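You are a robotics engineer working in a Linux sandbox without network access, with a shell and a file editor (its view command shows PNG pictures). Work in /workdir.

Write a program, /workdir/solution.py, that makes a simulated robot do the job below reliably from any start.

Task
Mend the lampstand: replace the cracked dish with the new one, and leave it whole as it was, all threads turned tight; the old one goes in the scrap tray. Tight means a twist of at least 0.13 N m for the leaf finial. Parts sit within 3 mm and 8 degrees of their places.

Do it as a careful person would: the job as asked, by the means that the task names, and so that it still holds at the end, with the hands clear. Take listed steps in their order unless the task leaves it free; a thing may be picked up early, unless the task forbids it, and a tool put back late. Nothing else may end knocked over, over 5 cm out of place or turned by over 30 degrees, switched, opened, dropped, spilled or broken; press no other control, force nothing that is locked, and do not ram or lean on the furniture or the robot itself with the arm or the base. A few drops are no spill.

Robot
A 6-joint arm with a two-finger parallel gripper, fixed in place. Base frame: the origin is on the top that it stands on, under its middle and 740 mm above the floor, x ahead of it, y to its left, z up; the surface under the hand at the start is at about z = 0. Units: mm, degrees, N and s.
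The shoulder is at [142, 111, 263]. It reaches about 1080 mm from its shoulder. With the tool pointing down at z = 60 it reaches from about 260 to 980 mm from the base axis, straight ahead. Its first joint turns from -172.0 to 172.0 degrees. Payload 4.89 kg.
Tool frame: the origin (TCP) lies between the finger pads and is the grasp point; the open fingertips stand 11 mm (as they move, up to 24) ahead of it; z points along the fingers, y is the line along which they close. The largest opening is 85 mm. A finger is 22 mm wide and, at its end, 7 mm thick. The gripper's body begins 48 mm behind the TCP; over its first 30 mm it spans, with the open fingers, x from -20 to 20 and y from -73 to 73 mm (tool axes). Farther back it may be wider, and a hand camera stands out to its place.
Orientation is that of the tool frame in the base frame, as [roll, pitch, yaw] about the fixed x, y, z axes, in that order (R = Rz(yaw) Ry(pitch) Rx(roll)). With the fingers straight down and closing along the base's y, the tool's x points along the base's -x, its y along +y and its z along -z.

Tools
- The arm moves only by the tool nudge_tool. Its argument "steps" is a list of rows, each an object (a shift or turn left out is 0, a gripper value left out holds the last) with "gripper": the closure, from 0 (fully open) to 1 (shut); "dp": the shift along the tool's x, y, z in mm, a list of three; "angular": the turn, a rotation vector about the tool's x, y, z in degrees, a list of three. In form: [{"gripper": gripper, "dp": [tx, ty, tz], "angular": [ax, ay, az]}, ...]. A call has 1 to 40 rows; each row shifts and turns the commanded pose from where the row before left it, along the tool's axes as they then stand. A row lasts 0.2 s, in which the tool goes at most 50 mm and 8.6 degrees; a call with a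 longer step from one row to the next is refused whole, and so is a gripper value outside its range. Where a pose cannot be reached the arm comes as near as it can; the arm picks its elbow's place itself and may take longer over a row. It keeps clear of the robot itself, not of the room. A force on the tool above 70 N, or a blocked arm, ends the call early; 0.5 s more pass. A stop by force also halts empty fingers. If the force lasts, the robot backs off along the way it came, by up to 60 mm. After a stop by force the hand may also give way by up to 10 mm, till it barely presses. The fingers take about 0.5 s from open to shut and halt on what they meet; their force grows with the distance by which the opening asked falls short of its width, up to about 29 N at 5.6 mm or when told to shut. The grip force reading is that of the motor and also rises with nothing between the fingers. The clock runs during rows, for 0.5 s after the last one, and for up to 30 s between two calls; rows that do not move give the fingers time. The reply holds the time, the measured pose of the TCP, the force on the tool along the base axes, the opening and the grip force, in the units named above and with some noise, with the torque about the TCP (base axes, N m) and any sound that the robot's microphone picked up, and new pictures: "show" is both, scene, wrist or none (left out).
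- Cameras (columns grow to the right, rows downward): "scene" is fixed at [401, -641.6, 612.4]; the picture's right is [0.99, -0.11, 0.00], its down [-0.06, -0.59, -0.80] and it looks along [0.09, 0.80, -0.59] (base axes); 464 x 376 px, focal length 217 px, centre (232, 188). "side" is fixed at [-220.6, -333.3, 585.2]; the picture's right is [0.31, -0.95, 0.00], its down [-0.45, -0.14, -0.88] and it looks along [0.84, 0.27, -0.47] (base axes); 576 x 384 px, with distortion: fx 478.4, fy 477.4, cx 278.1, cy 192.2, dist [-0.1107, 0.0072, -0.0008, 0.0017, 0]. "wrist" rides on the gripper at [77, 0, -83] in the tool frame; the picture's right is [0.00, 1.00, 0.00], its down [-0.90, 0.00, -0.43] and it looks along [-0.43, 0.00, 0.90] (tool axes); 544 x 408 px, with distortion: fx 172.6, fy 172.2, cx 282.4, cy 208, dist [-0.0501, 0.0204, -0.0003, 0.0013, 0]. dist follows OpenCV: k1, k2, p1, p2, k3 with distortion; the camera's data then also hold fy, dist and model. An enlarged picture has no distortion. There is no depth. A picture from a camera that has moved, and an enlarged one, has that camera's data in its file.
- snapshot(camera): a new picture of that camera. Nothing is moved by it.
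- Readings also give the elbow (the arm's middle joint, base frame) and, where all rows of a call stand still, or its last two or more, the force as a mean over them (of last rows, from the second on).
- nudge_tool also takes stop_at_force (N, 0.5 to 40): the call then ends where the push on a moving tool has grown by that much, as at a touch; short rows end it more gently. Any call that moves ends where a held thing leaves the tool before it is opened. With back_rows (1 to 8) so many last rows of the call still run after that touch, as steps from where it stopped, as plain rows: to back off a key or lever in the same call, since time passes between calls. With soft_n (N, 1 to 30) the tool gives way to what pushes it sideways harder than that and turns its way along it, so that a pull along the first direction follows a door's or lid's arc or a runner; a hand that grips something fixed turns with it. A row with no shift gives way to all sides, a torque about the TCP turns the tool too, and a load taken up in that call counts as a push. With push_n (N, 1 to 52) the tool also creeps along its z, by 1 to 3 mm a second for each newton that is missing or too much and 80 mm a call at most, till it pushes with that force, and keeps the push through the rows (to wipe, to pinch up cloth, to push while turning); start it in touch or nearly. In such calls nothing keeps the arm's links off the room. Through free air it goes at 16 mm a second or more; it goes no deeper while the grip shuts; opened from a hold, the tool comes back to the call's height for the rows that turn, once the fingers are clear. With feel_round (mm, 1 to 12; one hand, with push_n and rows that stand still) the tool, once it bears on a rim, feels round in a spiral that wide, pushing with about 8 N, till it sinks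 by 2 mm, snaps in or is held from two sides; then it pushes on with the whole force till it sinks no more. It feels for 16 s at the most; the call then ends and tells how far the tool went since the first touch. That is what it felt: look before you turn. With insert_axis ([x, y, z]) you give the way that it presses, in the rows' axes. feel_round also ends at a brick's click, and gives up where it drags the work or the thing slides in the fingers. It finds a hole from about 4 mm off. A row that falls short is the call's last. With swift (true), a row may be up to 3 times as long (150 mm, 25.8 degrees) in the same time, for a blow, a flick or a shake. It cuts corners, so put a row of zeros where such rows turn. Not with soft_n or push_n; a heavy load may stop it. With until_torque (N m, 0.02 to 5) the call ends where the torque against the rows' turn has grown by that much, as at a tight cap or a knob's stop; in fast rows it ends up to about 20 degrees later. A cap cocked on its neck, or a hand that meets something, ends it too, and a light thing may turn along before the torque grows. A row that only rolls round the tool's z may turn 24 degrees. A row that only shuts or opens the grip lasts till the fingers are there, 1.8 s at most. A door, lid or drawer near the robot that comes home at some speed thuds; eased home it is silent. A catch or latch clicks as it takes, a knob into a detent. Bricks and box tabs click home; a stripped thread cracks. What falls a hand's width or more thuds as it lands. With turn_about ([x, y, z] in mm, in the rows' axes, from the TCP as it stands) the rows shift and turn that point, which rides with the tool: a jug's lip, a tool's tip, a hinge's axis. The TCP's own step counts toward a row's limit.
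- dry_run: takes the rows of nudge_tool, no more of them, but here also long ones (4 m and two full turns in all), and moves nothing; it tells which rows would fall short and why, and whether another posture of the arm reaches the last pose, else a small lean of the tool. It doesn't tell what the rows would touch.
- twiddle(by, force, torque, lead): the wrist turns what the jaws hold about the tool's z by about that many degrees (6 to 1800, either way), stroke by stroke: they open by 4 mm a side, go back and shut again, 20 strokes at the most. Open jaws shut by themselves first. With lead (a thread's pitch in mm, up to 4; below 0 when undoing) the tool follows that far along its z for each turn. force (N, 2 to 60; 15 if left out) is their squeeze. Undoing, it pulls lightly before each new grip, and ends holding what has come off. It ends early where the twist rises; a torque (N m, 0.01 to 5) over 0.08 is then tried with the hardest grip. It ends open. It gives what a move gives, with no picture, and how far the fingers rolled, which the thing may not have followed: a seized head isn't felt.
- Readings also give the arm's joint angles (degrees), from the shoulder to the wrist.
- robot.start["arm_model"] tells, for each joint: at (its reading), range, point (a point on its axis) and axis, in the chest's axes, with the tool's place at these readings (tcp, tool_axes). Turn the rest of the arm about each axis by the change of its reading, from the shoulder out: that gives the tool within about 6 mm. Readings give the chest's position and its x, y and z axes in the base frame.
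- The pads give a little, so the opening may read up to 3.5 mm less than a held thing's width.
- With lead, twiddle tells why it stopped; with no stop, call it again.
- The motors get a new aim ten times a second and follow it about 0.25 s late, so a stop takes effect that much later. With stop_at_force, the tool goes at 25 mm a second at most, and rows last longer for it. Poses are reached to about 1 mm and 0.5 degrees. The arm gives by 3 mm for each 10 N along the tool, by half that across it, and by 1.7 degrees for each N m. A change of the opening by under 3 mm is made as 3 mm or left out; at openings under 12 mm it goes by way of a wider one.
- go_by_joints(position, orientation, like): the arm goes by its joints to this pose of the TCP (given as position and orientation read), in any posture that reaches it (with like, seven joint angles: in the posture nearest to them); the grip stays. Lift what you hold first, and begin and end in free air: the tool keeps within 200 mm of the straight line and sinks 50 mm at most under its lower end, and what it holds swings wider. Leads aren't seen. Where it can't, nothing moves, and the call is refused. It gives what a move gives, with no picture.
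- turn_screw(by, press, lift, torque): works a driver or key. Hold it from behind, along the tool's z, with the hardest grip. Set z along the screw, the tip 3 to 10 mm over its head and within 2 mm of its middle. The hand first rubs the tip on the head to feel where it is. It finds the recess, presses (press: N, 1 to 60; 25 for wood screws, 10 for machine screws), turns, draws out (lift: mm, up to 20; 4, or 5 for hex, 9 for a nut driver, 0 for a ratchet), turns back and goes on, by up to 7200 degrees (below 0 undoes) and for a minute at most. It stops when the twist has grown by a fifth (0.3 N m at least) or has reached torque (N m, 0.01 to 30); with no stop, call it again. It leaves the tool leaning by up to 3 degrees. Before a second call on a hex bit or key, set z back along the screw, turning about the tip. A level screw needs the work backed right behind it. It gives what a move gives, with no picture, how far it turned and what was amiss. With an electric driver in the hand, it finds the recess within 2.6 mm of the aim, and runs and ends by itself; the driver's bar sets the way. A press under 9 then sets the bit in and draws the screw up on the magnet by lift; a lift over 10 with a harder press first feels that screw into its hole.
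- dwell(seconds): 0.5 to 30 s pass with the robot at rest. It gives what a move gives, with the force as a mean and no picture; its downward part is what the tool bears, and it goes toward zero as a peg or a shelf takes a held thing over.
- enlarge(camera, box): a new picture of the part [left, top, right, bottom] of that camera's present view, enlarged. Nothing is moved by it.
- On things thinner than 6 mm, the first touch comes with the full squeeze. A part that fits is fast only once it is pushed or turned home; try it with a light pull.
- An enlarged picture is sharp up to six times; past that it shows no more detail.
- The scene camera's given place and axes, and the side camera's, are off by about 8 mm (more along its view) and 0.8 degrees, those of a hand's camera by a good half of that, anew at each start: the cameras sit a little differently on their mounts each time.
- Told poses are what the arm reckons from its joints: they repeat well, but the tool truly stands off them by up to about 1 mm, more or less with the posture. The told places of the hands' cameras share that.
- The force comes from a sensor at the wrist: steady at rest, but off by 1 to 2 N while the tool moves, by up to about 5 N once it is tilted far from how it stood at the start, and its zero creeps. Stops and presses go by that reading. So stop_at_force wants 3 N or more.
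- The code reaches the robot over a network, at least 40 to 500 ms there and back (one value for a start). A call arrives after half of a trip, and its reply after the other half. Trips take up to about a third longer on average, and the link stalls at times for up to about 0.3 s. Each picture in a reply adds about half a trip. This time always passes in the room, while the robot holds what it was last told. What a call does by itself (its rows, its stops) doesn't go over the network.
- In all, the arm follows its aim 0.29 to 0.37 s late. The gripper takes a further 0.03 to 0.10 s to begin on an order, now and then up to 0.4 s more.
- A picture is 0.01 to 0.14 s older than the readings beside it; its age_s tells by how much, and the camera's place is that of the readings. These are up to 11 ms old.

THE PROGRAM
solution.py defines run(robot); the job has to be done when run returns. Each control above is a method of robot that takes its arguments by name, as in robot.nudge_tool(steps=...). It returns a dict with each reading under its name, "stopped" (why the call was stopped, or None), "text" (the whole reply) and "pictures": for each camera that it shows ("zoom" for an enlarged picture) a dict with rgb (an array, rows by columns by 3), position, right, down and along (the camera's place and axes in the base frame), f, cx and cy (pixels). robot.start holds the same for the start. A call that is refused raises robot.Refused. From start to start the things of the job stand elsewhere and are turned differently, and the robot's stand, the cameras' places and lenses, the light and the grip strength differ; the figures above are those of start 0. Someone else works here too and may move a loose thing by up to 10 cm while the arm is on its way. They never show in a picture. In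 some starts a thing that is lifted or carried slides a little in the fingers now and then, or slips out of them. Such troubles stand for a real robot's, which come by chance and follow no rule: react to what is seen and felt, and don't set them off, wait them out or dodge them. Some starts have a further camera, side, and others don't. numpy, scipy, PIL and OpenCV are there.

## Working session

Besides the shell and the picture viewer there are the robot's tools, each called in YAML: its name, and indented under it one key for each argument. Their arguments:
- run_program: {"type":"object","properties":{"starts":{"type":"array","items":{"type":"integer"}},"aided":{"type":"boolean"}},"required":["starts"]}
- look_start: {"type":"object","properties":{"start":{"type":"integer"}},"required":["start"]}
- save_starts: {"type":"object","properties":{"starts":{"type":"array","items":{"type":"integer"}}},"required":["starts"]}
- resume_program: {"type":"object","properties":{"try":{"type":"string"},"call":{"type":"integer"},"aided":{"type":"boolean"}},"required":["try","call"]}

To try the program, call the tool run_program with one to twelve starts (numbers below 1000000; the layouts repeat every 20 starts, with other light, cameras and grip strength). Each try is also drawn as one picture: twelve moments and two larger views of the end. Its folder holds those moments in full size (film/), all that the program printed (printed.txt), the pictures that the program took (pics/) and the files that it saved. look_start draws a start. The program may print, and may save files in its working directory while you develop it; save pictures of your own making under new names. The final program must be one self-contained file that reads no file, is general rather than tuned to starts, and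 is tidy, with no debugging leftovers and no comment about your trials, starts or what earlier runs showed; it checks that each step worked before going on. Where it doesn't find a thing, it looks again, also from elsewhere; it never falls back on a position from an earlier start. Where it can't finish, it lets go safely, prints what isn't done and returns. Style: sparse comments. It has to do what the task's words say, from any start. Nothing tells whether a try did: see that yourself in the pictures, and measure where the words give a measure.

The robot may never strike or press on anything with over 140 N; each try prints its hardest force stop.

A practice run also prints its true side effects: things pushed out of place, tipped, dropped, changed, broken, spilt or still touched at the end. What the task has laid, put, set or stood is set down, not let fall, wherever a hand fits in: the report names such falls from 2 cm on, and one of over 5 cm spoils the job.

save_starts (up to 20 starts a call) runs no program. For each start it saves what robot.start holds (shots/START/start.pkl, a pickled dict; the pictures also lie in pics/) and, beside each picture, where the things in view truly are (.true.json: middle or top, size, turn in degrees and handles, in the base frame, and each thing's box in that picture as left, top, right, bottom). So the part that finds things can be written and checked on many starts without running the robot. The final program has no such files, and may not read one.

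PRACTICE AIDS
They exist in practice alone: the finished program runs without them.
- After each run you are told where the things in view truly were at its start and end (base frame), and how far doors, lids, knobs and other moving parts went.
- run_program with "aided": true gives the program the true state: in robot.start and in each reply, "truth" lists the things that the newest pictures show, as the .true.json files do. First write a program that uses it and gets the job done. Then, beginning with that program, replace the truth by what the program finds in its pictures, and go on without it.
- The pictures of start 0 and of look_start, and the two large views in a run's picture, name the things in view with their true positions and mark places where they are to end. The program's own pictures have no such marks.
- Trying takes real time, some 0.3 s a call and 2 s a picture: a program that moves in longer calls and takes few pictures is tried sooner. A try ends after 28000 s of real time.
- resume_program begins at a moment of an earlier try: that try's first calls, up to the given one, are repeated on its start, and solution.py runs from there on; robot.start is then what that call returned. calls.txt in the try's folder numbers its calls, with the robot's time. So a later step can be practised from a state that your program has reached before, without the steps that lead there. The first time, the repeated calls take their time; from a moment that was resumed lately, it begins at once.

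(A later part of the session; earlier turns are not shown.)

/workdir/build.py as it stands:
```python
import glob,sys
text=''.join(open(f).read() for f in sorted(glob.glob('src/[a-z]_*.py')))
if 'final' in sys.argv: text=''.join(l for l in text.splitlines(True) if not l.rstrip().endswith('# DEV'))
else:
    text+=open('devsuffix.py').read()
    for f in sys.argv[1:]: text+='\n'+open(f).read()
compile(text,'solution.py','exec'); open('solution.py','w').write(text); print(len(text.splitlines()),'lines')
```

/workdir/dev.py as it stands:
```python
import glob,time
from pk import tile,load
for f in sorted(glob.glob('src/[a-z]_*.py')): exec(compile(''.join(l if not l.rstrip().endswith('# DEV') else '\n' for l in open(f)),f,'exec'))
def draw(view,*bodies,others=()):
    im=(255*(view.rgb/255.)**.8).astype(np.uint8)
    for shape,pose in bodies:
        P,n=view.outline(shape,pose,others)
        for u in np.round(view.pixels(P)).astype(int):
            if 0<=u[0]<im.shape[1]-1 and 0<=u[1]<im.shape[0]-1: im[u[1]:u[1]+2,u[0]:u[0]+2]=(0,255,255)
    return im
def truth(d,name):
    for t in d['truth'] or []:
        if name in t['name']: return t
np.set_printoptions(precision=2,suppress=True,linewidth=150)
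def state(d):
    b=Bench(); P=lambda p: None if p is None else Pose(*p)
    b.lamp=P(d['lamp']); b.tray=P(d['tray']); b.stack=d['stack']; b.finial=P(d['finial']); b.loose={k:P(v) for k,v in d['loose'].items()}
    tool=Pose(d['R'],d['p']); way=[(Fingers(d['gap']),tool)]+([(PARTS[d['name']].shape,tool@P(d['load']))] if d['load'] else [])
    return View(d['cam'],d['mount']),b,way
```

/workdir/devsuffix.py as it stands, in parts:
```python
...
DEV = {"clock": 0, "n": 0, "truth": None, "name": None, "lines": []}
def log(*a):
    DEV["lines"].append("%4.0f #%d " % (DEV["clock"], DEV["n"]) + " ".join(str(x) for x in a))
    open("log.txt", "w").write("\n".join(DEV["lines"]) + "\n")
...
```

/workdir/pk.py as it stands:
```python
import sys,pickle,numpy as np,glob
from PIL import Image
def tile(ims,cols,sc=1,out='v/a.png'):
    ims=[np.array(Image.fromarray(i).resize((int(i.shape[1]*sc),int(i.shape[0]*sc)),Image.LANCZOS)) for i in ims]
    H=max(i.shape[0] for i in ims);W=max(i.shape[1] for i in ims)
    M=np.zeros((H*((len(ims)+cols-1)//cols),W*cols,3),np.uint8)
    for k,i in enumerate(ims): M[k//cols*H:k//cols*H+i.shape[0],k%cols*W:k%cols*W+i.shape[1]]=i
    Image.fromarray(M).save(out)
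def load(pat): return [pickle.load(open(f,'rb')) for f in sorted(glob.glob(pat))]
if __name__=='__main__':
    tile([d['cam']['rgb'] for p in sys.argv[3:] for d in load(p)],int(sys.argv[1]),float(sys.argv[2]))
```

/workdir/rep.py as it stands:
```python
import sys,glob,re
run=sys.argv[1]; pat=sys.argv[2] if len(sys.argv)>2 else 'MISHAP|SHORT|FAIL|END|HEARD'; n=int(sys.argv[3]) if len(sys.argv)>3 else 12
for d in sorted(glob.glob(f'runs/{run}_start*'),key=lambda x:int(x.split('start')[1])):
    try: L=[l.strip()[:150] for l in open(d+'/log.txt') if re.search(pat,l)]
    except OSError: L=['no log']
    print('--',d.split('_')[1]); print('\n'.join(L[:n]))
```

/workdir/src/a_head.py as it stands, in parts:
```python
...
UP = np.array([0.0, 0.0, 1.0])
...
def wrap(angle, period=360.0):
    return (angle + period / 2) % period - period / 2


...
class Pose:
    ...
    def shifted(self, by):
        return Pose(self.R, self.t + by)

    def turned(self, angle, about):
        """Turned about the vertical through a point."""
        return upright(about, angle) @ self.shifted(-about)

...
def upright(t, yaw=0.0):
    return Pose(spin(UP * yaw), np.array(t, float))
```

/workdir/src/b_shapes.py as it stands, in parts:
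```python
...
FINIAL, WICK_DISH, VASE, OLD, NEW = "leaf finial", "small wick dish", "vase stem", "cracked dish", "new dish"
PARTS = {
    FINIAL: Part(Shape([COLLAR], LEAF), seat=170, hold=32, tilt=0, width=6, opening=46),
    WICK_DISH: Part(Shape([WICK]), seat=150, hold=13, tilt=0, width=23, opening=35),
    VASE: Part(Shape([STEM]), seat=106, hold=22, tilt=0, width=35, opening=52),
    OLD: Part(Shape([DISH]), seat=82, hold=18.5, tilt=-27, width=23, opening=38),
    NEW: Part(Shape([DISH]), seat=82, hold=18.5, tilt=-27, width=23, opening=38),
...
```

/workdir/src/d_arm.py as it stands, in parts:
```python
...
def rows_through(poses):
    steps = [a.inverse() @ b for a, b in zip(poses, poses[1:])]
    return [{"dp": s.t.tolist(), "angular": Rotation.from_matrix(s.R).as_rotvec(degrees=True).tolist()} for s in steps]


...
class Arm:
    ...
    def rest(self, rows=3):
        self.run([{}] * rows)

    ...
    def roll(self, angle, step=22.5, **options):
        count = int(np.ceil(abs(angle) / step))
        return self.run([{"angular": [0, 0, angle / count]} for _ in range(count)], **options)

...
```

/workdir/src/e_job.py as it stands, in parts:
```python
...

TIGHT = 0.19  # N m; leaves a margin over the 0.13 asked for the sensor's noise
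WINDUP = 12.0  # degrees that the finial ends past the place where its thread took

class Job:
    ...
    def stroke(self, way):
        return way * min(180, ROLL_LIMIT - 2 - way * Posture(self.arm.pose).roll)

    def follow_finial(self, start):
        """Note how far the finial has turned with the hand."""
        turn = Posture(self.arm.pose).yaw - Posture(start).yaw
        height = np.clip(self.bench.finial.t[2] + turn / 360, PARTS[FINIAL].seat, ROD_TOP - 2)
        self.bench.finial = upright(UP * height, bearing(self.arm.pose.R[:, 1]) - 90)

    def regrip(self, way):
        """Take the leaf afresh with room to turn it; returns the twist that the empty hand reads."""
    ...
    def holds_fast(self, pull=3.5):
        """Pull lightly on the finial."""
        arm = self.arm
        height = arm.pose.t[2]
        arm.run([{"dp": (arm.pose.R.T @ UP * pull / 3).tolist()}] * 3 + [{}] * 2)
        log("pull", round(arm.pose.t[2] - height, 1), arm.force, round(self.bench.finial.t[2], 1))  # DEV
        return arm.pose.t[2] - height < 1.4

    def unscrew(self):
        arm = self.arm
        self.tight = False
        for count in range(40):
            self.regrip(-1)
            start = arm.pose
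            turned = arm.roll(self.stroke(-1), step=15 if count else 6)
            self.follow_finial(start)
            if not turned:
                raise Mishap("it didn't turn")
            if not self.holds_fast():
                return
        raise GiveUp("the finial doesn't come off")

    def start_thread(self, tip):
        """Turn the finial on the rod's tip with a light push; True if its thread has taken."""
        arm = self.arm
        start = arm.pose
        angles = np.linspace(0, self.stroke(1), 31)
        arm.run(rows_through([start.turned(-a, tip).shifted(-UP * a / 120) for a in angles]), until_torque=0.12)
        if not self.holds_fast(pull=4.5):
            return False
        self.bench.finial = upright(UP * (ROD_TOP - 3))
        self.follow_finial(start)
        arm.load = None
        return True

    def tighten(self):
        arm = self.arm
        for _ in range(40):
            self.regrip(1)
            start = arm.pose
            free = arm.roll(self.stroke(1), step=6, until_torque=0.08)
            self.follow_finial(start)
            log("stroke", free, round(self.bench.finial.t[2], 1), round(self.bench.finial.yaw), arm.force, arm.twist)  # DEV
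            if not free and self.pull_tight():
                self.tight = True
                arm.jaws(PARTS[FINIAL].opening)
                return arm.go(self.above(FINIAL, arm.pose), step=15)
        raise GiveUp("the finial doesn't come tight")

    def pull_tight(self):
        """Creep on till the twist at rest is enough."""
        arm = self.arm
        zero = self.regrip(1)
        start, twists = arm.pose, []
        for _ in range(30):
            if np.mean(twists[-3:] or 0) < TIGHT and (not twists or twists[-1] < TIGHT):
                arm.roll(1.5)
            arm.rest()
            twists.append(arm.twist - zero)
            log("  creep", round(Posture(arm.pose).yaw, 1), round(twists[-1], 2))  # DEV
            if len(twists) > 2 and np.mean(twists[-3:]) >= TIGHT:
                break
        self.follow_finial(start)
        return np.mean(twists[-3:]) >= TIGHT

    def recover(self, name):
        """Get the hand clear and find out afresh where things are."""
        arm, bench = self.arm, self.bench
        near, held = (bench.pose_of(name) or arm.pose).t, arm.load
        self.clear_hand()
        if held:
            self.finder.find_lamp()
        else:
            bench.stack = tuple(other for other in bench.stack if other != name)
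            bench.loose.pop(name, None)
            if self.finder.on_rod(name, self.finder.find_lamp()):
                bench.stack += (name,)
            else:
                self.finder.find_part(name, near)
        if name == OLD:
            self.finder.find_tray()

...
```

```bash
cd /workdir; python rep.py 011; sed -n '/new dish mount 0/,$p' runs/011_start2/log.txt | grep -v "close leaf" | cut -c1-140 | head -75
```

```text
-- start2
736 #50 END -4.7 [  0.    0.  169.7]
-- start3
747 #49 END -20.3 [  0.    0.  169.4]
 363 #29 == new dish mount 0
 368 #30 part new dish 0.91 [0.3 0.3 0. ] T:[-0.1  0.3 -0.9] tilt 0 yaw -128.0
 374 #30 close new dish 21.8 [-0.9  0.8 -0.1]
 380 #31 lamp 0 0.63 [0.4 0.4 0. ] T:[-0.1  0.4]
 380 #32 rod 0.58 [0.3 0.2 0. ]
 380 #33 load 0.89 [-0.   0.6  0.4] [0.1 0.1 0.2] T:[ 0.6  0.  -0.5] tilt 0 yaw -128.0
 388 #33 try new dish [0. 0.] [ -0.2  -0.3 -10.3] [-0.7  0.9 -2. ]
 397 #33 lower 0.5 [-0.9 -0.4 -2.6] True
 401 #34 lamp 1 0.8 [-1.2 -0.4  0. ] T:[-1.3  0. ]
 401 #34 part new dish 0.85 [-0.  -0.   0.6] T:[-0.3  1.  -0.4] tilt 0 yaw -127.0
 401 #34 == vase stem mount 0
 407 #35 part vase stem 0.83 [ 0.3 -0.2  0. ] T:[ 0.3  0.  -0.9] tilt 0 yaw -60.0
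 413 #35 close vase stem 35.1 [-1.1  0.2  0.3]
 419 #36 lamp 1 0.78 [ 0.5 -0.1  0. ] T:[-0.8 -0. ]
 419 #37 rod 0.6 [0.7 0.3 0. ]
 419 #38 load 0.81 [ 0.8  0.7 -1.2] [-0.2  0.4  0. ] T:[1.2 0.3 0.1] tilt 1 yaw -45.0
 427 #38 try vase stem [0. 0.] [-0.3  0.2 -9.8] [ 0.2  0.4 -1.3]
 435 #38 lower 0.6 [ 0.2 -0.7 -1.8] True
 438 #39 lamp 2 0.79 [-0.2 -0.1  0. ] T:[-1.  -0.2]
 438 #39 part vase stem 0.78 [-0.1 -0.1  0.3] T:[-0.1  0.7 -0.7] tilt 0 yaw -46.0
 438 #39 == small wick dish mount 0
 444 #40 part small wick dish 0.89 [ 0.5 -0.2  0. ] T:[-0.1  0.6 -0.9] tilt 0 yaw -37.0
 452 #40 close small wick dish 23.8 [-0.5  0.9  0.6]
 458 #41 lamp 2 0.77 [0.1 0.  0. ] T:[-0.9 -0.1]
 458 #42 rod 0.61 [0.8 0.3 0. ]
 458 #43 load 0.88 [-0.   0.7 -0.4] [-0.2 -0.1 -0. ] T:[ 0.2 -0.3 -0.6] tilt 0 yaw -37.0
 466 #43 try small wick dish [0. 0.] [-0.3 -0.6 -9.8] [-0.9  0.7 -1.6]
 472 #43 lower 0.4 [-0.4  0.2  0.4] True
 475 #44 lamp 3 0.77 [-0.4  0.1  0. ] T:[-1.3 -0. ]
 475 #44 part small wick dish 0.85 [-0.   0.2  0.3] T:[-0.4  0.2 -0.6] tilt 0 yaw -37.0
 475 #44 == leaf finial mount 0
 481 #45 part leaf finial 0.8 [0.4 0.5 0. ] T:[-0.6  1.2 -0.9] tilt 0 yaw 105.0
 493 #46 lamp 3 0.85 [0.2 0.8 0. ] T:[-1.2  0.7]
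 493 #47 rod 0.8 [0.7 0.  0. ]
 493 #48 load 0.76 [-1.4  0.8 -0.3] [-0.9 -2.7 -0.1] T:[ 0.3  0.7 -1.8] tilt 0 yaw 147.0
 504 #48 try leaf finial [0. 0.] [-0.6 -0.7 -3.8] [-0.3 -0.2  0.4]
 512 #48 pull 0.2 [ 1.4 -6.4 -6.1] 176.4
 531 #48 stroke True 175.0 159 [ 0.  -3.7 -1.3] 0.01
 545 #48 stroke True 174.5 159 [ 3.9 -2.6 -0.7] 0.06
 559 #48 stroke True 174.0 159 [ 4.3 -2.9 -0.4] 0.04
 574 #48 stroke True 173.5 159 [ 5.1 -2.7 -0.5] 0.04
 589 #48 stroke True 173.0 159 [ 4.1 -2.2 -0.4] 0.01
 607 #48 stroke True 172.5 159 [ 1.4 -3.6 -0.4] 0.01
 628 #48 stroke True 172.0 159 [ 3.7 -2.6 -0.8] 0.03
 642 #48 stroke True 171.5 159 [ 4.5 -3.1  0. ] 0.02
 656 #48 stroke True 171.0 159 [ 3.4 -2.4 -0.7] 0.01
 672 #48 stroke True 170.5 160 [ 2.9 -1.5  0.6] 0.03
 685 #48 stroke True 170.0 160 [ 4.5 -2.5 -1.3] 0.05
 691 #48 STOP [ 571.4 -203.4  220.4] stopped in row 4: the torque grew by the amount asked; the commanded p
 693 #48 stroke False 170.0 -36 [-0.4 -0.9 -0.5] -0.13
 698 #48   creep -36.6 0.1
 701 #48   creep -38.1 0.12
 703 #48   creep -40.0 0.14
 706 #48   creep -41.2 0.16
 708 #48   creep -42.7 0.16
 711 #48   creep -44.2 0.17
 714 #48   creep -45.8 0.17
 716 #48   creep -47.3 0.2
 718 #48   creep -47.4 0.19
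 719 #48   creep -47.4 0.16
 722 #48   creep -48.6 0.21
 724 #48   creep -48.6 0.18
 726 #48   creep -50.2 0.18
 736 #50 find_lamp 0.67 [ 570.8 -203.3   -0.9] T:[-1.2  0.7]
 736 #50 on_rod new dish 0.82 [-0.1 -0.3 82.1] 0.0 T:[-0.3  0.4 -0.8] tilt 0 yaw -127.0
 736 #50 on_rod vase stem 0.66 [ -0.3  -0.2 105.9] 0.0 T:[-0.5  0.6 -1.1] tilt 0 yaw -46.0
 736 #50 on_rod small wick dish 0.74 [ -0.    0.2 150. ] 0.0 T:[-0.2  0.9 -0.9] tilt 0 yaw -38.0
 736 #50 on_rod leaf finial 0.63 [  0.4  -0.2 169.7] 130.0 T:[-0.7  0.5 -1.2] tilt 0 yaw 130.0
 736 #50 END -4.7 [  0.    0.  169.7]
```

```bash
cd /workdir && sed -n '/leaf finial mount 0/,$p' runs/011_start3/log.txt | grep -v "close leaf\|on_rod" | cut -c1-130 | awk '!/stroke True/ || ++n<2'; grep -c pull runs/011_start[23]/log.txt; grep -h "pull" runs/011_start3/log.txt | sed -n '1p;11,14p'; ls runs/011_start3 | grep -v pkl
```

```text
 485 #43 == leaf finial mount 0
 491 #44 part leaf finial 0.79 [0.4 0.1 0. ] T:[ 0.4 -0.1 -0.3] tilt 0 yaw 90.0
 504 #45 lamp 3 0.79 [0.  0.8 0. ] T:[0.4 0. ]
 504 #46 rod 0.83 [-0.1  0.4 -0. ]
 504 #47 load 0.83 [-0.5  0.2  0.1] [ 1.3 -0.8 -0.2] T:[ 0.3  0.3 -0.6] tilt 0 yaw 147.0
 513 #47 try leaf finial [0. 0.] [-0.  -0.1 -2.3] [-0.2 -0.2  0.1]
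 522 #47 pull 0.1 [-1.5 -5.3 -5.7] 176.5
 539 #47 stroke True 175.0 147 [ 0.4  0.  -0.4] -0.01
 693 #47 STOP [ 501.9 -274.7  219.5] stopped in row 5: the torque grew by the amount asked; the commanded p
 695 #47 stroke False 170.0 -50 [ 0.1 -0.1  0. ] -0.12
 703 #47   creep -51.2 0.09
 706 #47   creep -52.5 0.11
 708 #47   creep -54.1 0.14
 711 #47   creep -55.7 0.16
 714 #47   creep -56.9 0.17
 716 #47   creep -58.6 0.17
 719 #47   creep -59.9 0.19
 721 #47   creep -60.0 0.16
 724 #47   creep -61.7 0.19
 725 #47   creep -61.7 0.16
 728 #47   creep -62.9 0.21
 730 #47   creep -63.0 0.14
 732 #47   creep -64.6 0.19
 734 #47   creep -64.7 0.17
 736 #47   creep -65.7 0.22
 747 #49 find_lamp 0.69 [ 501.5 -274.7   -0.3] T:[-0.5  0.3]
 747 #49 END -20.3 [  0.    0.  169.4]
runs/011_start2/log.txt:14
runs/011_start3/log.txt:14
  75 #15 pull 0.0 [-1.6 -3.6 -6.9] 170.5
 205 #15 pull 0.0 [ 0.4 -0.3 -9.2] 175.5
 218 #15 pull 0.1 [ 0.3 -0.6 -9.3] 176.0
 232 #15 pull 3.0 [-0.1  0.3 -1.2] 176.5
 522 #47 pull 0.1 [-1.5 -5.3 -5.7] 176.5
calls.txt
film
film.png
log.txt
pics
printed.txt
solution.py
```

```bash
cd /workdir && awk '$2>733 && $2<741' runs/011_start3/calls.txt; cat > solution.py <<'E'
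import numpy as np
def run(robot):
    out=[]
    for i in range(45):
        robot.nudge_tool(steps=[{"angular":[0,0,2]}])
        o=robot.nudge_tool(steps=[{}]*3)
        out.append("%.0f:%.2f"%(o["orientation"][2],o["torque"][2]))
        if "heard" in o["text"] or o["stopped"]: out.append(o["text"][-200:]); break
    print(" ".join(out))
    robot.nudge_tool(steps=[{"gripper":0.4}])
E
```

```text
360 733.8 s nudge_tool
361 734.9 s nudge_tool
362 736.5 s nudge_tool
363 737.9 s nudge_tool
364 739.6 s nudge_tool
```

resume_program:
  try: "011_start3"
  call: 362

```text
start 3: the program ran to its end; ended at 860 s after 91 calls; force stops 0; side effects: none; picture: runs/012_start3/film.png
truly, at the start (base frame, mm): new dish middle [540.0, -534.0, 12.0], turned 170.0 degrees; vase stem middle [502.0, -276.0, 128.0], turned -45.0 degrees; small wick dish middle [502.0, -276.0, 160.0], turned -45.0 degrees; leaf finial middle [502.0, -276.0, 199.0], turned -45.0 degrees; cracked dish middle [502.0, -276.0, 94.0], turned -45.0 degrees; scrap tray top [746.0, -314.0, 4.0], turned -45.0 degrees; leaflet middle [592.0, -4.0, 133.0], turned -42.0 degrees
truly, at the end (base frame, mm): new dish middle [502.0, -274.0, 94.0], turned 137.0 degrees; vase stem middle [502.0, -274.0, 128.0], turned -118.0 degrees; small wick dish middle [503.0, -275.0, 160.0], turned -107.0 degrees; leaf finial middle [502.0, -274.0, 199.0], turned 25.0 degrees; cracked dish middle [749.0, -316.0, 16.0], turned -82.0 degrees; scrap tray top [746.0, -314.0, 4.0], turned -45.0 degrees; lamp foot middle [502.0, -274.0, 90.0], turned -98.0 degrees; leaflet middle [592.0, -4.0, 133.0], turned -42.0 degrees; scrap tray middle [746.0, -314.0, 9.0], turned -45.0 degrees
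112:0.21 110:0.26 108:0.26 106:0.28 104:0.35 102:0.28 100:0.35 98:0.39 97:0.46 94:0.45 93:0.47 90:0.48 88:0.50 87:0.48 84:0.47 82:0.48 81:0.47 78:0.50 76:0.49 74:0.44 73:0.48 70:0.49 69:0.53 67:0.45 64:0.50 62:0.48 61:0.50 58:0.52 57:0.58 54:0.44 52:0.55 51:0.61 48:0.45 47:0.53 44:0.43 43:0.50 41:0.56 38:0.57 37:0.57 34:0.44 33:0.43 30:0.49 29:0.54 26:0.51 24:0.56
```

```bash
cd /workdir && python - <<'E'
s=open('src/e_job.py').read()
s=s.replace('''TIGHT = 0.19  # N m; leaves a margin over the 0.13 asked for the sensor's noise
WINDUP = 12.0  # degrees that the finial ends past the place where its thread took''','''TIGHT, TIGHTEST = 0.2, 0.3  # N m: well over the 0.13 asked, and too little to turn the lamp
WINDUP = 24.0  # degrees past whole turns from where the thread takes to where it is tight''')
s=s.replace('''        arm.run(rows_through([start.turned(-a, tip).shifted(-UP * a / 120) for a in angles]), until_torque=0.12)''','''        pushed = [start.turned(-angle, tip).shifted(-UP * (1.5 + angle / 360)) for angle in angles]
        arm.run(rows_through([start] + pushed[:1] * 3 + pushed), until_torque=0.12)''').replace("holds_fast(pull=4.5)","holds_fast(pull=5)")
a=s.index("    def pull_tight(self):"); b=s.index("    def recover(self")
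s=s[:a]+'''    def pull_tight(self):
        """Creep on till the twist is enough and, if it can be, the leaf stands as it stood."""
        arm = self.arm
        zero = self.regrip(1)
        twists = [0.0]
        for _ in range(25):
            start = arm.pose
            arm.roll(2)
            arm.rest()
            self.follow_finial(start)
            twists.append(arm.twist - zero)
            twist, short = np.mean(twists[-3:]), wrap(self.bench.finial.yaw - self.leaf_yaw, 180)
            log("  creep", round(short, 1), round(twists[-1], 2))  # DEV
            if twist > TIGHTEST or twist > TIGHT and not 1 < short < 20:
                break
        return twist > TIGHT

'''+s[b:]
s=s.replace('''        arm.run([{"dp": (arm.pose.R.T @ UP * pull / 3).tolist()}] * 3 + [{}] * 2)''','''        arm.run([{"dp": (arm.pose.R.T @ UP * pull / 3).tolist()}] * 3 + [{}])''')
s=s.replace("step=15 if count else 6","step=22.5 if count else 6").replace("free = arm.roll(self.stroke(1), step=6, until_torque=0.08)","free = arm.roll(self.stroke(1), step=6 if self.bench.finial.t[2] < PARTS[FINIAL].seat + 1.5 else 12,\n                            until_torque=0.08)")
open('src/e_job.py','w').write(s)
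E
python build.py
```

```text
1321 lines
```

run_program:
  starts: [0,4,5,6,7,8,9,10,11,12]
  aided: true

```text
start 0: the program ran to its end; ended at 761 s after 442 calls; force stops 0; side effects: none; picture: runs/013_start0/film.png
truly, at the start (base frame, mm): new dish middle [833.0, -119.0, 12.0], turned -90.0 degrees; vase stem middle [600.0, -90.0, 128.0], turned 0.0 degrees; small wick dish middle [600.0, -90.0, 160.0], turned 0.0 degrees; leaf finial middle [600.0, -90.0, 199.0], turned 0.0 degrees; cracked dish middle [600.0, -90.0, 94.0], turned 0.0 degrees; scrap tray top [800.0, 55.0, 4.0], turned 0.0 degrees; leaflet middle [418.0, 140.0, 133.0], turned -10.0 degrees; lamp foot middle [600.0, -90.0, 90.0], turned 0.0 degrees
truly, at the end (base frame, mm): new dish middle [602.0, -92.0, 94.0], turned -98.0 degrees; vase stem middle [603.0, -92.0, 128.0], turned 2.0 degrees; small wick dish middle [602.0, -91.0, 160.0], turned 7.0 degrees; leaf finial middle [602.0, -91.0, 199.0], turned 0.0 degrees; cracked dish middle [801.0, 56.0, 16.0], turned 75.0 degrees; scrap tray top [800.0, 55.0, 4.0], turned 0.0 degrees; lamp foot middle [602.0, -91.0, 90.0], turned -1.0 degrees; scrap tray middle [800.0, 55.0, 9.0], turned 0.0 degrees; leaflet middle [418.0, 140.0, 133.0], turned -10.0 degrees
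Done: the new dish is on, the finial is tight and the cracked dish is in the tray.

start 4: the program ran to its end; ended at 649 s after 389 calls; force stops 0; side effects: none; picture: runs/013_start4/film.png
truly, at the start (base frame, mm): new dish middle [617.0, -383.0, 12.0], turned 107.0 degrees; vase stem middle [537.0, -169.0, 128.0], turned -45.0 degrees; small wick dish middle [537.0, -169.0, 160.0], turned -45.0 degrees; leaf finial middle [537.0, -169.0, 199.0], turned -45.0 degrees; cracked dish middle [537.0, -169.0, 94.0], turned -45.0 degrees; scrap tray top [781.0, -208.0, 4.0], turned -45.0 degrees; lamp foot middle [537.0, -169.0, 90.0], turned -45.0 degrees
truly, at the end (base frame, mm): new dish middle [536.0, -165.0, 94.0], turned 166.0 degrees; vase stem middle [535.0, -166.0, 128.0], turned -31.0 degrees; small wick dish middle [536.0, -165.0, 160.0], turned -73.0 degrees; leaf finial middle [536.0, -166.0, 199.0], turned -46.0 degrees; cracked dish middle [784.0, -207.0, 16.0], turned -113.0 degrees; scrap tray top [781.0, -208.0, 4.0], turned -45.0 degrees; lamp foot middle [536.0, -166.0, 90.0], turned -45.0 degrees; leaflet middle [575.0, 120.0, 133.0], turned -50.0 degrees; scrap tray middle [781.0, -208.0, 9.0], turned -45.0 degrees
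vase stem: it isn't where it should be; looking again
Done: the new dish is on, the finial is tight and the cracked dish is in the tray.

start 5: the program ran to its end; ended at 627 s after 368 calls; force stops 0; side effects: none; picture: runs/013_start5/film.png
truly, at the start (base frame, mm): new dish middle [551.0, -454.0, 12.0], turned -121.0 degrees; vase stem middle [538.0, -240.0, 128.0], turned -45.0 degrees; small wick dish middle [538.0, -240.0, 160.0], turned -45.0 degrees; leaf finial middle [538.0, -240.0, 199.0], turned -45.0 degrees; cracked dish middle [537.0, -240.0, 94.0], turned -45.0 degrees; scrap tray top [781.0, -279.0, 4.0], turned -45.0 degrees; leaflet middle [749.0, 42.0, 133.0], turned -45.0 degrees
truly, at the end (base frame, mm): new dish middle [539.0, -239.0, 94.0], turned -98.0 degrees; vase stem middle [539.0, -239.0, 128.0], turned -49.0 degrees; small wick dish middle [539.0, -239.0, 160.0], turned -38.0 degrees; leaf finial middle [538.0, -239.0, 199.0], turned -43.0 degrees; cracked dish middle [785.0, -278.0, 16.0], turned 98.0 degrees; scrap tray top [781.0, -279.0, 4.0], turned -45.0 degrees; lamp foot middle [538.0, -239.0, 90.0], turned -45.0 degrees; leaflet middle [749.0, 42.0, 133.0], turned -45.0 degrees; scrap tray middle [781.0, -279.0, 9.0], turned -45.0 degrees
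Done: the new dish is on, the finial is tight and the cracked dish is in the tray.

start 6: the program ran to its end; ended at 666 s after 364 calls; force stops 0; side effects: none; picture: runs/013_start6/film.png
truly, at the start (base frame, mm): new dish middle [665.0, -449.0, 12.0], turned 179.0 degrees; vase stem middle [538.0, -240.0, 128.0], turned -45.0 degrees; small wick dish middle [538.0, -240.0, 160.0], turned -45.0 degrees; leaf finial middle [538.0, -240.0, 199.0], turned -45.0 degrees; cracked dish middle [537.0, -240.0, 94.0], turned -45.0 degrees; scrap tray top [781.0, -279.0, 4.0], turned -45.0 degrees; leaflet middle [754.0, 26.0, 133.0], turned -45.0 degrees; lamp foot middle [537.0, -240.0, 90.0], turned -45.0 degrees
truly, at the end (base frame, mm): new dish middle [538.0, -239.0, 94.0], turned 172.0 degrees; vase stem middle [539.0, -240.0, 128.0], turned -48.0 degrees; small wick dish middle [539.0, -240.0, 160.0], turned -38.0 degrees; leaf finial middle [538.0, -240.0, 199.0], turned 137.0 degrees; cracked dish middle [784.0, -280.0, 16.0], turned -112.0 degrees; scrap tray top [781.0, -279.0, 4.0], turned -45.0 degrees; lamp foot middle [538.0, -240.0, 90.0], turned -45.0 degrees; leaflet middle [754.0, 26.0, 133.0], turned -45.0 degrees; scrap tray middle [781.0, -279.0, 9.0], turned -45.0 degrees
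Done: the new dish is on, the finial is tight and the cracked dish is in the tray.

start 7: the program ran to its end; ended at 648 s after 372 calls; force stops 0; side effects: none; picture: runs/013_start7/film.png
truly, at the start (base frame, mm): new dish middle [589.0, -385.0, 12.0], turned 93.0 degrees; vase stem middle [502.0, -134.0, 128.0], turned -45.0 degrees; small wick dish middle [502.0, -134.0, 160.0], turned -45.0 degrees; leaf finial middle [502.0, -134.0, 199.0], turned -45.0 degrees; cracked dish middle [502.0, -134.0, 94.0], turned -45.0 degrees; scrap tray top [746.0, -173.0, 4.0], turned -45.0 degrees; leaflet middle [620.0, 204.0, 133.0], turned -51.0 degrees; lamp foot middle [502.0, -134.0, 90.0], turned -45.0 degrees
truly, at the end (base frame, mm): new dish middle [501.0, -136.0, 94.0], turned 97.0 degrees; vase stem middle [501.0, -136.0, 128.0], turned -48.0 degrees; small wick dish middle [501.0, -136.0, 160.0], turned -44.0 degrees; leaf finial middle [501.0, -135.0, 199.0], turned -46.0 degrees; cracked dish middle [747.0, -174.0, 16.0], turned -134.0 degrees; scrap tray top [746.0, -173.0, 4.0], turned -45.0 degrees; lamp foot middle [501.0, -135.0, 90.0], turned -45.0 degrees; leaflet middle [620.0, 204.0, 133.0], turned -51.0 degrees; scrap tray middle [746.0, -173.0, 9.0], turned -45.0 degrees
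Done: the new dish is on, the finial is tight and the cracked dish is in the tray.

start 8: the program ran to its end; ended at 287 s after 169 calls; force stops 0; side effects: none; picture: runs/013_start8/film.png
truly, at the start (base frame, mm): new dish middle [701.0, -510.0, 12.0], turned 83.0 degrees; vase stem middle [608.0, -240.0, 128.0], turned -45.0 degrees; small wick dish middle [608.0, -240.0, 160.0], turned -45.0 degrees; leaf finial middle [608.0, -240.0, 199.0], turned -45.0 degrees; cracked dish middle [608.0, -240.0, 94.0], turned -45.0 degrees; scrap tray top [852.0, -279.0, 4.0], turned -45.0 degrees; leaflet middle [695.0, 44.0, 133.0], turned -55.0 degrees
truly, at the end (base frame, mm): new dish middle [701.0, -510.0, 12.0], turned 83.0 degrees; vase stem middle [677.0, -167.0, 17.0], turned -143.0 degrees; small wick dish middle [504.0, -390.0, 10.0], turned -51.0 degrees; leaf finial middle [429.0, -216.0, 29.0], turned 104.0 degrees; cracked dish middle [608.0, -241.0, 94.0], turned -45.0 degrees; scrap tray top [852.0, -279.0, 4.0], turned -45.0 degrees; lamp foot middle [608.0, -241.0, 90.0], turned -45.0 degrees; leaflet middle [695.0, 44.0, 133.0], turned -55.0 degrees; scrap tray middle [852.0, -279.0, 9.0], turned -45.0 degrees
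vase stem: a part slipped out of the fingers; looking again
Not done: the vase stem wasn't found.

start 9: the program ran to its end; ended at 700 s after 403 calls; force stops 0; side effects: none; picture: runs/013_start9/film.png
truly, at the start (base frame, mm): new dish middle [803.0, -201.0, 12.0], turned -99.0 degrees; vase stem middle [600.0, -90.0, 128.0], turned 0.0 degrees; small wick dish middle [600.0, -90.0, 160.0], turned 0.0 degrees; leaf finial middle [600.0, -90.0, 199.0], turned 0.0 degrees; cracked dish middle [600.0, -90.0, 94.0], turned 0.0 degrees; scrap tray top [800.0, 55.0, 4.0], turned 0.0 degrees; leaflet middle [454.0, 247.0, 133.0], turned 3.0 degrees
truly, at the end (base frame, mm): new dish middle [600.0, -91.0, 94.0], turned 7.0 degrees; vase stem middle [602.0, -91.0, 128.0], turned -4.0 degrees; small wick dish middle [601.0, -91.0, 160.0], turned 8.0 degrees; leaf finial middle [601.0, -91.0, 199.0], turned -178.0 degrees; cracked dish middle [800.0, 56.0, 16.0], turned -60.0 degrees; scrap tray top [800.0, 55.0, 4.0], turned 0.0 degrees; lamp foot middle [601.0, -91.0, 90.0], turned 1.0 degrees; leaflet middle [454.0, 247.0, 133.0], turned 3.0 degrees; scrap tray middle [800.0, 55.0, 9.0], turned 0.0 degrees
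vase stem: it isn't where it should be; looking again
Done: the new dish is on, the finial is tight and the cracked dish is in the tray.

start 10: the program ran to its end; ended at 667 s after 360 calls; force stops 0; side effects: none; picture: runs/013_start10/film.png
truly, at the start (base frame, mm): new dish middle [481.0, -386.0, 12.0], turned 145.0 degrees; vase stem middle [431.0, -205.0, 128.0], turned -45.0 degrees; small wick dish middle [431.0, -205.0, 160.0], turned -45.0 degrees; leaf finial middle [431.0, -205.0, 199.0], turned -45.0 degrees; cracked dish middle [431.0, -205.0, 94.0], turned -45.0 degrees; scrap tray top [675.0, -244.0, 4.0], turned -45.0 degrees; lamp foot middle [431.0, -205.0, 90.0], turned -45.0 degrees
truly, at the end (base frame, mm): new dish middle [433.0, -205.0, 94.0], turned 142.0 degrees; vase stem middle [433.0, -205.0, 128.0], turned -55.0 degrees; small wick dish middle [433.0, -205.0, 160.0], turned -67.0 degrees; leaf finial middle [432.0, -205.0, 199.0], turned 137.0 degrees; cracked dish middle [679.0, -244.0, 16.0], turned -30.0 degrees; scrap tray top [675.0, -244.0, 4.0], turned -45.0 degrees; lamp foot middle [432.0, -205.0, 90.0], turned -45.0 degrees; leaflet middle [565.0, 108.0, 133.0], turned -39.0 degrees; scrap tray middle [675.0, -244.0, 9.0], turned -45.0 degrees
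Done: the new dish is on, the finial is tight and the cracked dish is in the tray.

start 11: the program ran to its end; ended at 687 s after 357 calls; force stops 0; side effects: none; picture: runs/013_start11/film.png
truly, at the start (base frame, mm): new dish middle [634.0, -542.0, 12.0], turned 140.0 degrees; vase stem middle [502.0, -276.0, 128.0], turned -45.0 degrees; small wick dish middle [502.0, -276.0, 160.0], turned -45.0 degrees; leaf finial middle [502.0, -276.0, 199.0], turned -45.0 degrees; cracked dish middle [502.0, -276.0, 94.0], turned -45.0 degrees; scrap tray top [746.0, -314.0, 4.0], turned -45.0 degrees; leaflet middle [613.0, 6.0, 133.0], turned -39.0 degrees; timber offcut middle [339.0, 382.0, 18.0], turned 95.0 degrees
truly, at the end (base frame, mm): new dish middle [499.0, -274.0, 94.0], turned 139.0 degrees; vase stem middle [498.0, -275.0, 128.0], turned -42.0 degrees; small wick dish middle [499.0, -275.0, 160.0], turned -55.0 degrees; leaf finial middle [499.0, -274.0, 199.0], turned 135.0 degrees; cracked dish middle [749.0, -313.0, 16.0], turned -98.0 degrees; scrap tray top [746.0, -314.0, 4.0], turned -45.0 degrees; lamp foot middle [499.0, -274.0, 90.0], turned -47.0 degrees; leaflet middle [613.0, 6.0, 133.0], turned -39.0 degrees; scrap tray middle [746.0, -314.0, 9.0], turned -45.0 degrees
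Done: the new dish is on, the finial is tight and the cracked dish is in the tray.

start 12: the program ran to its end; ended at 745 s after 371 calls; force stops 0; side effects: none; picture: runs/013_start12/film.png
truly, at the start (base frame, mm): new dish middle [828.0, -217.0, 12.0], turned -163.0 degrees; vase stem middle [600.0, -90.0, 128.0], turned 0.0 degrees; small wick dish middle [600.0, -90.0, 160.0], turned 0.0 degrees; leaf finial middle [600.0, -90.0, 199.0], turned 0.0 degrees; cracked dish middle [600.0, -90.0, 94.0], turned 0.0 degrees; scrap tray top [800.0, 55.0, 4.0], turned 0.0 degrees; lamp foot middle [600.0, -90.0, 90.0], turned 0.0 degrees
truly, at the end (base frame, mm): new dish middle [601.0, -90.0, 94.0], turned 151.0 degrees; vase stem middle [601.0, -91.0, 128.0], turned 0.0 degrees; small wick dish middle [602.0, -91.0, 160.0], turned 3.0 degrees; leaf finial middle [601.0, -90.0, 199.0], turned -180.0 degrees; cracked dish middle [800.0, 58.0, 16.0], turned 71.0 degrees; scrap tray top [800.0, 55.0, 4.0], turned 0.0 degrees; lamp foot middle [601.0, -90.0, 90.0], turned 0.0 degrees; leaflet middle [430.0, 171.0, 133.0], turned -5.0 degrees; scrap tray middle [800.0, 55.0, 9.0], turned 0.0 degrees
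Done: the new dish is on, the finial is tight and the cracked dish is in the tray.
```

```bash
cd /workdir; python rep.py 013 'MISHAP|SHORT|FAIL|END|find_part (?!new dish 0.[6-9])|try .* \[[^0]' 8
```

```text
-- start0
357 #31 try new dish [0. 0.] [ -1.   -0.3 -10.9] [-1.3  0.6 -3.3]
395 #36 try vase stem [0. 0.] [-0.2 -0.1  0.7] [ 0.1 -0.4 -1.3]
401 #36 try vase stem [1.7 0. ] [ 1.9 -0.3  0.6] [ 0.   0.4 -1.3]
412 #36 try vase stem [0.9 1.5] [1.2 1.5 0.7] [-0.7 -0.9 -1. ]
419 #36 try vase stem [-0.8  1.5] [-1.   1.8  0.7] [-0.9 -0.5 -0.8]
425 #36 try vase stem [-1.7  0. ] [-2.  -0.1  0.5] [ 0.4 -1.  -0.8]
431 #36 try vase stem [-0.9 -1.5] [-1.4 -2.3 -0.9] [ 0.3  0.  -1.2]
437 #36 try vase stem [ 0.9 -1.5] [ 0.7 -1.7  0.5] [-1.2  0.   0.2]
-- start4
345 #32 try new dish [0. 0.] [-0.3  0.5 -9.7] [-0.7 -0.8 -0.9]
362 #34 MISHAP it isn't where it should be [ -61.1 -173.6   94.2]
383 #39 find_part vase stem 0.86 [ 420.5 -350.1   -0.4] T:[-0.5  0.9 -0.4] tilt 0 yaw -59.0
404 #43 try vase stem [0. 0.] [-0.  -0.2 -9.5] [-0.6 -0.2 -0.5]
441 #48 try small wick dish [0. 0.] [ 0.1 -0.3 -9.7] [-0.9 -0.1  0. ]
476 #53 try leaf finial [0. 0.] [ 0.8 -0.1 -2.6] [0.  0.9 1.2]
649 #55 END -1.4 [  0.    0.  169.4]
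-- start5
347 #32 try new dish [0. 0.] [  0.2   0.8 -10.1] [-0.7 -1.3 -1.2]
387 #37 try vase stem [0. 0.] [ 0.3 -0.5 -9.8] [ 0.9  0.3 -1.5]
420 #42 try small wick dish [0. 0.] [ 0.3 -0.3 -9.8] [ 0.7  0.2 -1. ]
454 #47 try leaf finial [0. 0.] [-0.4 -0.1 -1.7] [0.3 0.3 0.2]
627 #49 END 1.9 [  0.    0.  169.7]
-- start6
367 #34 try new dish [0. 0.] [ -0.3  -0.1 -10.2] [-1.2 -2.  -1.1]
404 #39 try vase stem [0. 0.] [ 0.4 -0.6 -9.4] [ 0.1 -0.6 -1.2]
441 #44 try small wick dish [0. 0.] [ -0.1   0.5 -10. ] [-0.4  0.4 -0.9]
478 #49 try leaf finial [0. 0.] [-0.9  0.  -1.3] [-0.6 -1.   1. ]
666 #51 END 2.3 [  0.    0.  169.7]
-- start7
355 #32 try new dish [0. 0.] [ 0.3 -0.1 -9.3] [ 0.9  0.2 -1.8]
394 #37 try vase stem [0. 0.] [ -0.4   0.1 -10.5] [-0.4  0.2 -1.4]
428 #42 try small wick dish [0. 0.] [  0.2   0.2 -10.2] [-0.6  0.3 -0.2]
462 #47 try leaf finial [0. 0.] [-1.5 -0.1  0.7] [-3.3  1.4  0.3]
648 #49 END 0.2 [  0.    0.  169.5]
-- start8
259 #20 MISHAP a part slipped out of the fingers [-133.8  132.2  128.6]
283 #25 find_part vase stem 0.26 [ 680.9 -169.4    0.5] T:[ 3.9 -2.4  5.5] tilt 90 yaw -143.0
283 #25 FAIL the vase stem wasn't found
-- start9
42 #13 find_part new dish 0.39 [ 802.9 -192.7   -0.7] T:[-0.1  8.3 -0.7] tilt 0 yaw -99.0
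50 #15 find_part new dish 0.46 [ 800.8 -205.9   -0.7] T:[-2.2 -4.9 -0.7] tilt 0 yaw -99.0
66 #18 find_part new dish 0.4 [ 802.8 -193.2   -0.7] T:[-0.2  7.8 -0.7] tilt 0 yaw -99.0
388 #38 try new dish [0. 0.] [ -0.1  -0.7 -10.9] [-0.4  0.6 -3.8]
406 #40 MISHAP it isn't where it should be [-149.1  107.3   94.3]
429 #45 find_part vase stem 0.87 [399.7 -40.9  -0.7] T:[-0.3  0.1 -0.7] tilt 0 yaw 2.0
454 #49 try vase stem [0. 0.] [  0.6  -0.  -10. ] [-0.9 -0.4 -1.9]
489 #54 try small wick dish [0. 0.] [-0.2 -0.3 -9.9] [-0.1 -1.  -1.3]
-- start10
362 #31 try new dish [0. 0.] [  0.2   0.1 -10.3] [-0.9  0.6 -2.4]
401 #36 try vase stem [0. 0.] [ -0.3  -0.  -10.4] [-0.6  0.1 -1.6]
440 #41 try small wick dish [0. 0.] [-0.3 -0.1 -9.7] [ 0.1  0.1 -1.1]
476 #46 try leaf finial [0. 0.] [-0.5 -0.1 -2.2] [-0.2 -0.2  0.9]
667 #48 END 2.4 [  0.    0.  169.7]
-- start11
369 #31 try new dish [0. 0.] [ 0.5  0.5 -0.1] [ 0.7  0.2 -1.3]
375 #31 try new dish [1.7 0. ] [  0.4  -0.4 -10.5] [ 0.9  1.1 -0.7]
418 #36 try vase stem [0. 0.] [ 0.2  0.2 -9.8] [ 0.7  0.6 -1.5]
457 #41 try small wick dish [0. 0.] [ 0.2  0.4 -8.6] [ 3.5  1.8 -0.6]
494 #46 try leaf finial [0. 0.] [ 0.8  0.6 -2.9] [0.9 0.2 0.4]
686 #48 END 0.2 [  0.    0.  169.5]
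-- start12
404 #32 try new dish [0. 0.] [ 0.3  0.5 -9.7] [-0.3 -0.4 -1.1]
446 #37 try vase stem [0. 0.] [-0.3 -0.4 -9.9] [ 0.7 -0.5 -0.8]
487 #42 try small wick dish [0. 0.] [ 0.7 -0.1 -9.8] [ 0.2 -1.2  0.6]
527 #47 try leaf finial [0. 0.] [-0.8 -0.3 -2.3] [-0.3 -1.6  1.4]
745 #49 END 1.4 [  0.    0.  169.7]
```

```bash
cd /workdir && sed -n '/vase stem mount 0/,/wick dish mount/p' runs/013_start0/log.txt | grep -v " try " | cut -c1-130; grep " try vase" runs/013_start0/log.txt | tail -2; grep -h " load " runs/013_start*/log.txt | grep -v "tilt [01] " | cut -c1-120; sed -n 4,11p runs/013_start9/log.txt | cut -c1-150; python - <<'E'
from dev import *
ims=[]
d=load('runs/013_start0/d036*')[0]; v,b,way=state(d); ims+=[v.rgb,draw(v,way[1],others=way[:1])]
for f in ['runs/013_start9/d012*','runs/013_start9/d013*']:
    d=load(f)[0]; v,b,way=state(d); ims+=[v.rgb,draw(v,(PARTS[NEW].shape,upright([803,-201,-.7])))]
for f in ['runs/013_start8/d024*','runs/013_start8/d025*']: ims.append(load(f)[0]['cam']['rgb'])
tile(ims,4,.8)
E
```

```text
 370 #32 == vase stem mount 0
 375 #33 part vase stem 0.84 [-0.4  0.   0. ] T:[ 0.7 -0.9 -0.7] tilt 0 yaw -15.0
 382 #33 close vase stem 34.3 [-1.1  0.3  1. ]
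 387 #34 lamp 1 0.85 [-0.3 -0.4  0. ] T:[ 2. -1.]
 387 #35 rod 0.6 [-1.2  0.4  0. ]
 387 #36 load 0.75 [-0.2 -0.8 -0.2] [ 0.1  0.6 -0. ] T:[-1.2 -0.3 -0.6] tilt 0 yaw 2.0
 490 #36 lower 0.7 [-0.2 -4.1 -1. ] True
 493 #37 lamp 2 0.73 [-0.1  0.7  0. ] T:[ 1.9 -1.4]
 493 #37 part vase stem 0.74 [-0.8  1.1  0.1] T:[ 1.1 -1.2 -0.6] tilt 0 yaw 3.0
 493 #37 == small wick dish mount 0
 476 #36 try vase stem [-3.1  0.8] [-3.5  1.   0.7] [-0.6 -0.6 -1.3]
 482 #36 try vase stem [-3.1 -0.8] [-2.4 -1.8 -9.8] [-0.2 -3.5  0.3]
  34 #11 strays new dish [(array([ 811.9, -162.8,    0. ]), np.float64(954.354477778678)), (array([ 810.6, -235.2,    0. ]), np.float64(1525.883236862
  42 #13 find_part new dish 0.39 [ 802.9 -192.7   -0.7] T:[-0.1  8.3 -0.7] tilt 0 yaw -99.0
  50 #15 find_part new dish 0.46 [ 800.8 -205.9   -0.7] T:[-2.2 -4.9 -0.7] tilt 0 yaw -99.0
  58 #16 strays new dish [(array([ 809.3, -233. ,    0. ]), np.float64(1935.338332199952)), (array([ 819.1, -163.3,    0. ]), np.float64(601.097545356
  66 #18 find_part new dish 0.4 [ 802.8 -193.2   -0.7] T:[-0.2  7.8 -0.7] tilt 0 yaw -99.0
  74 #20 find_part new dish 0.91 [ 802.  -201.7   -0.7] T:[-1.  -0.7 -0.7] tilt 0 yaw -99.0
  74 #20 == leaf finial park 0
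  80 #21 lamp 4 0.81 [-0.1 -0.1 -0. ] T:[-0.4 -0.3]
```

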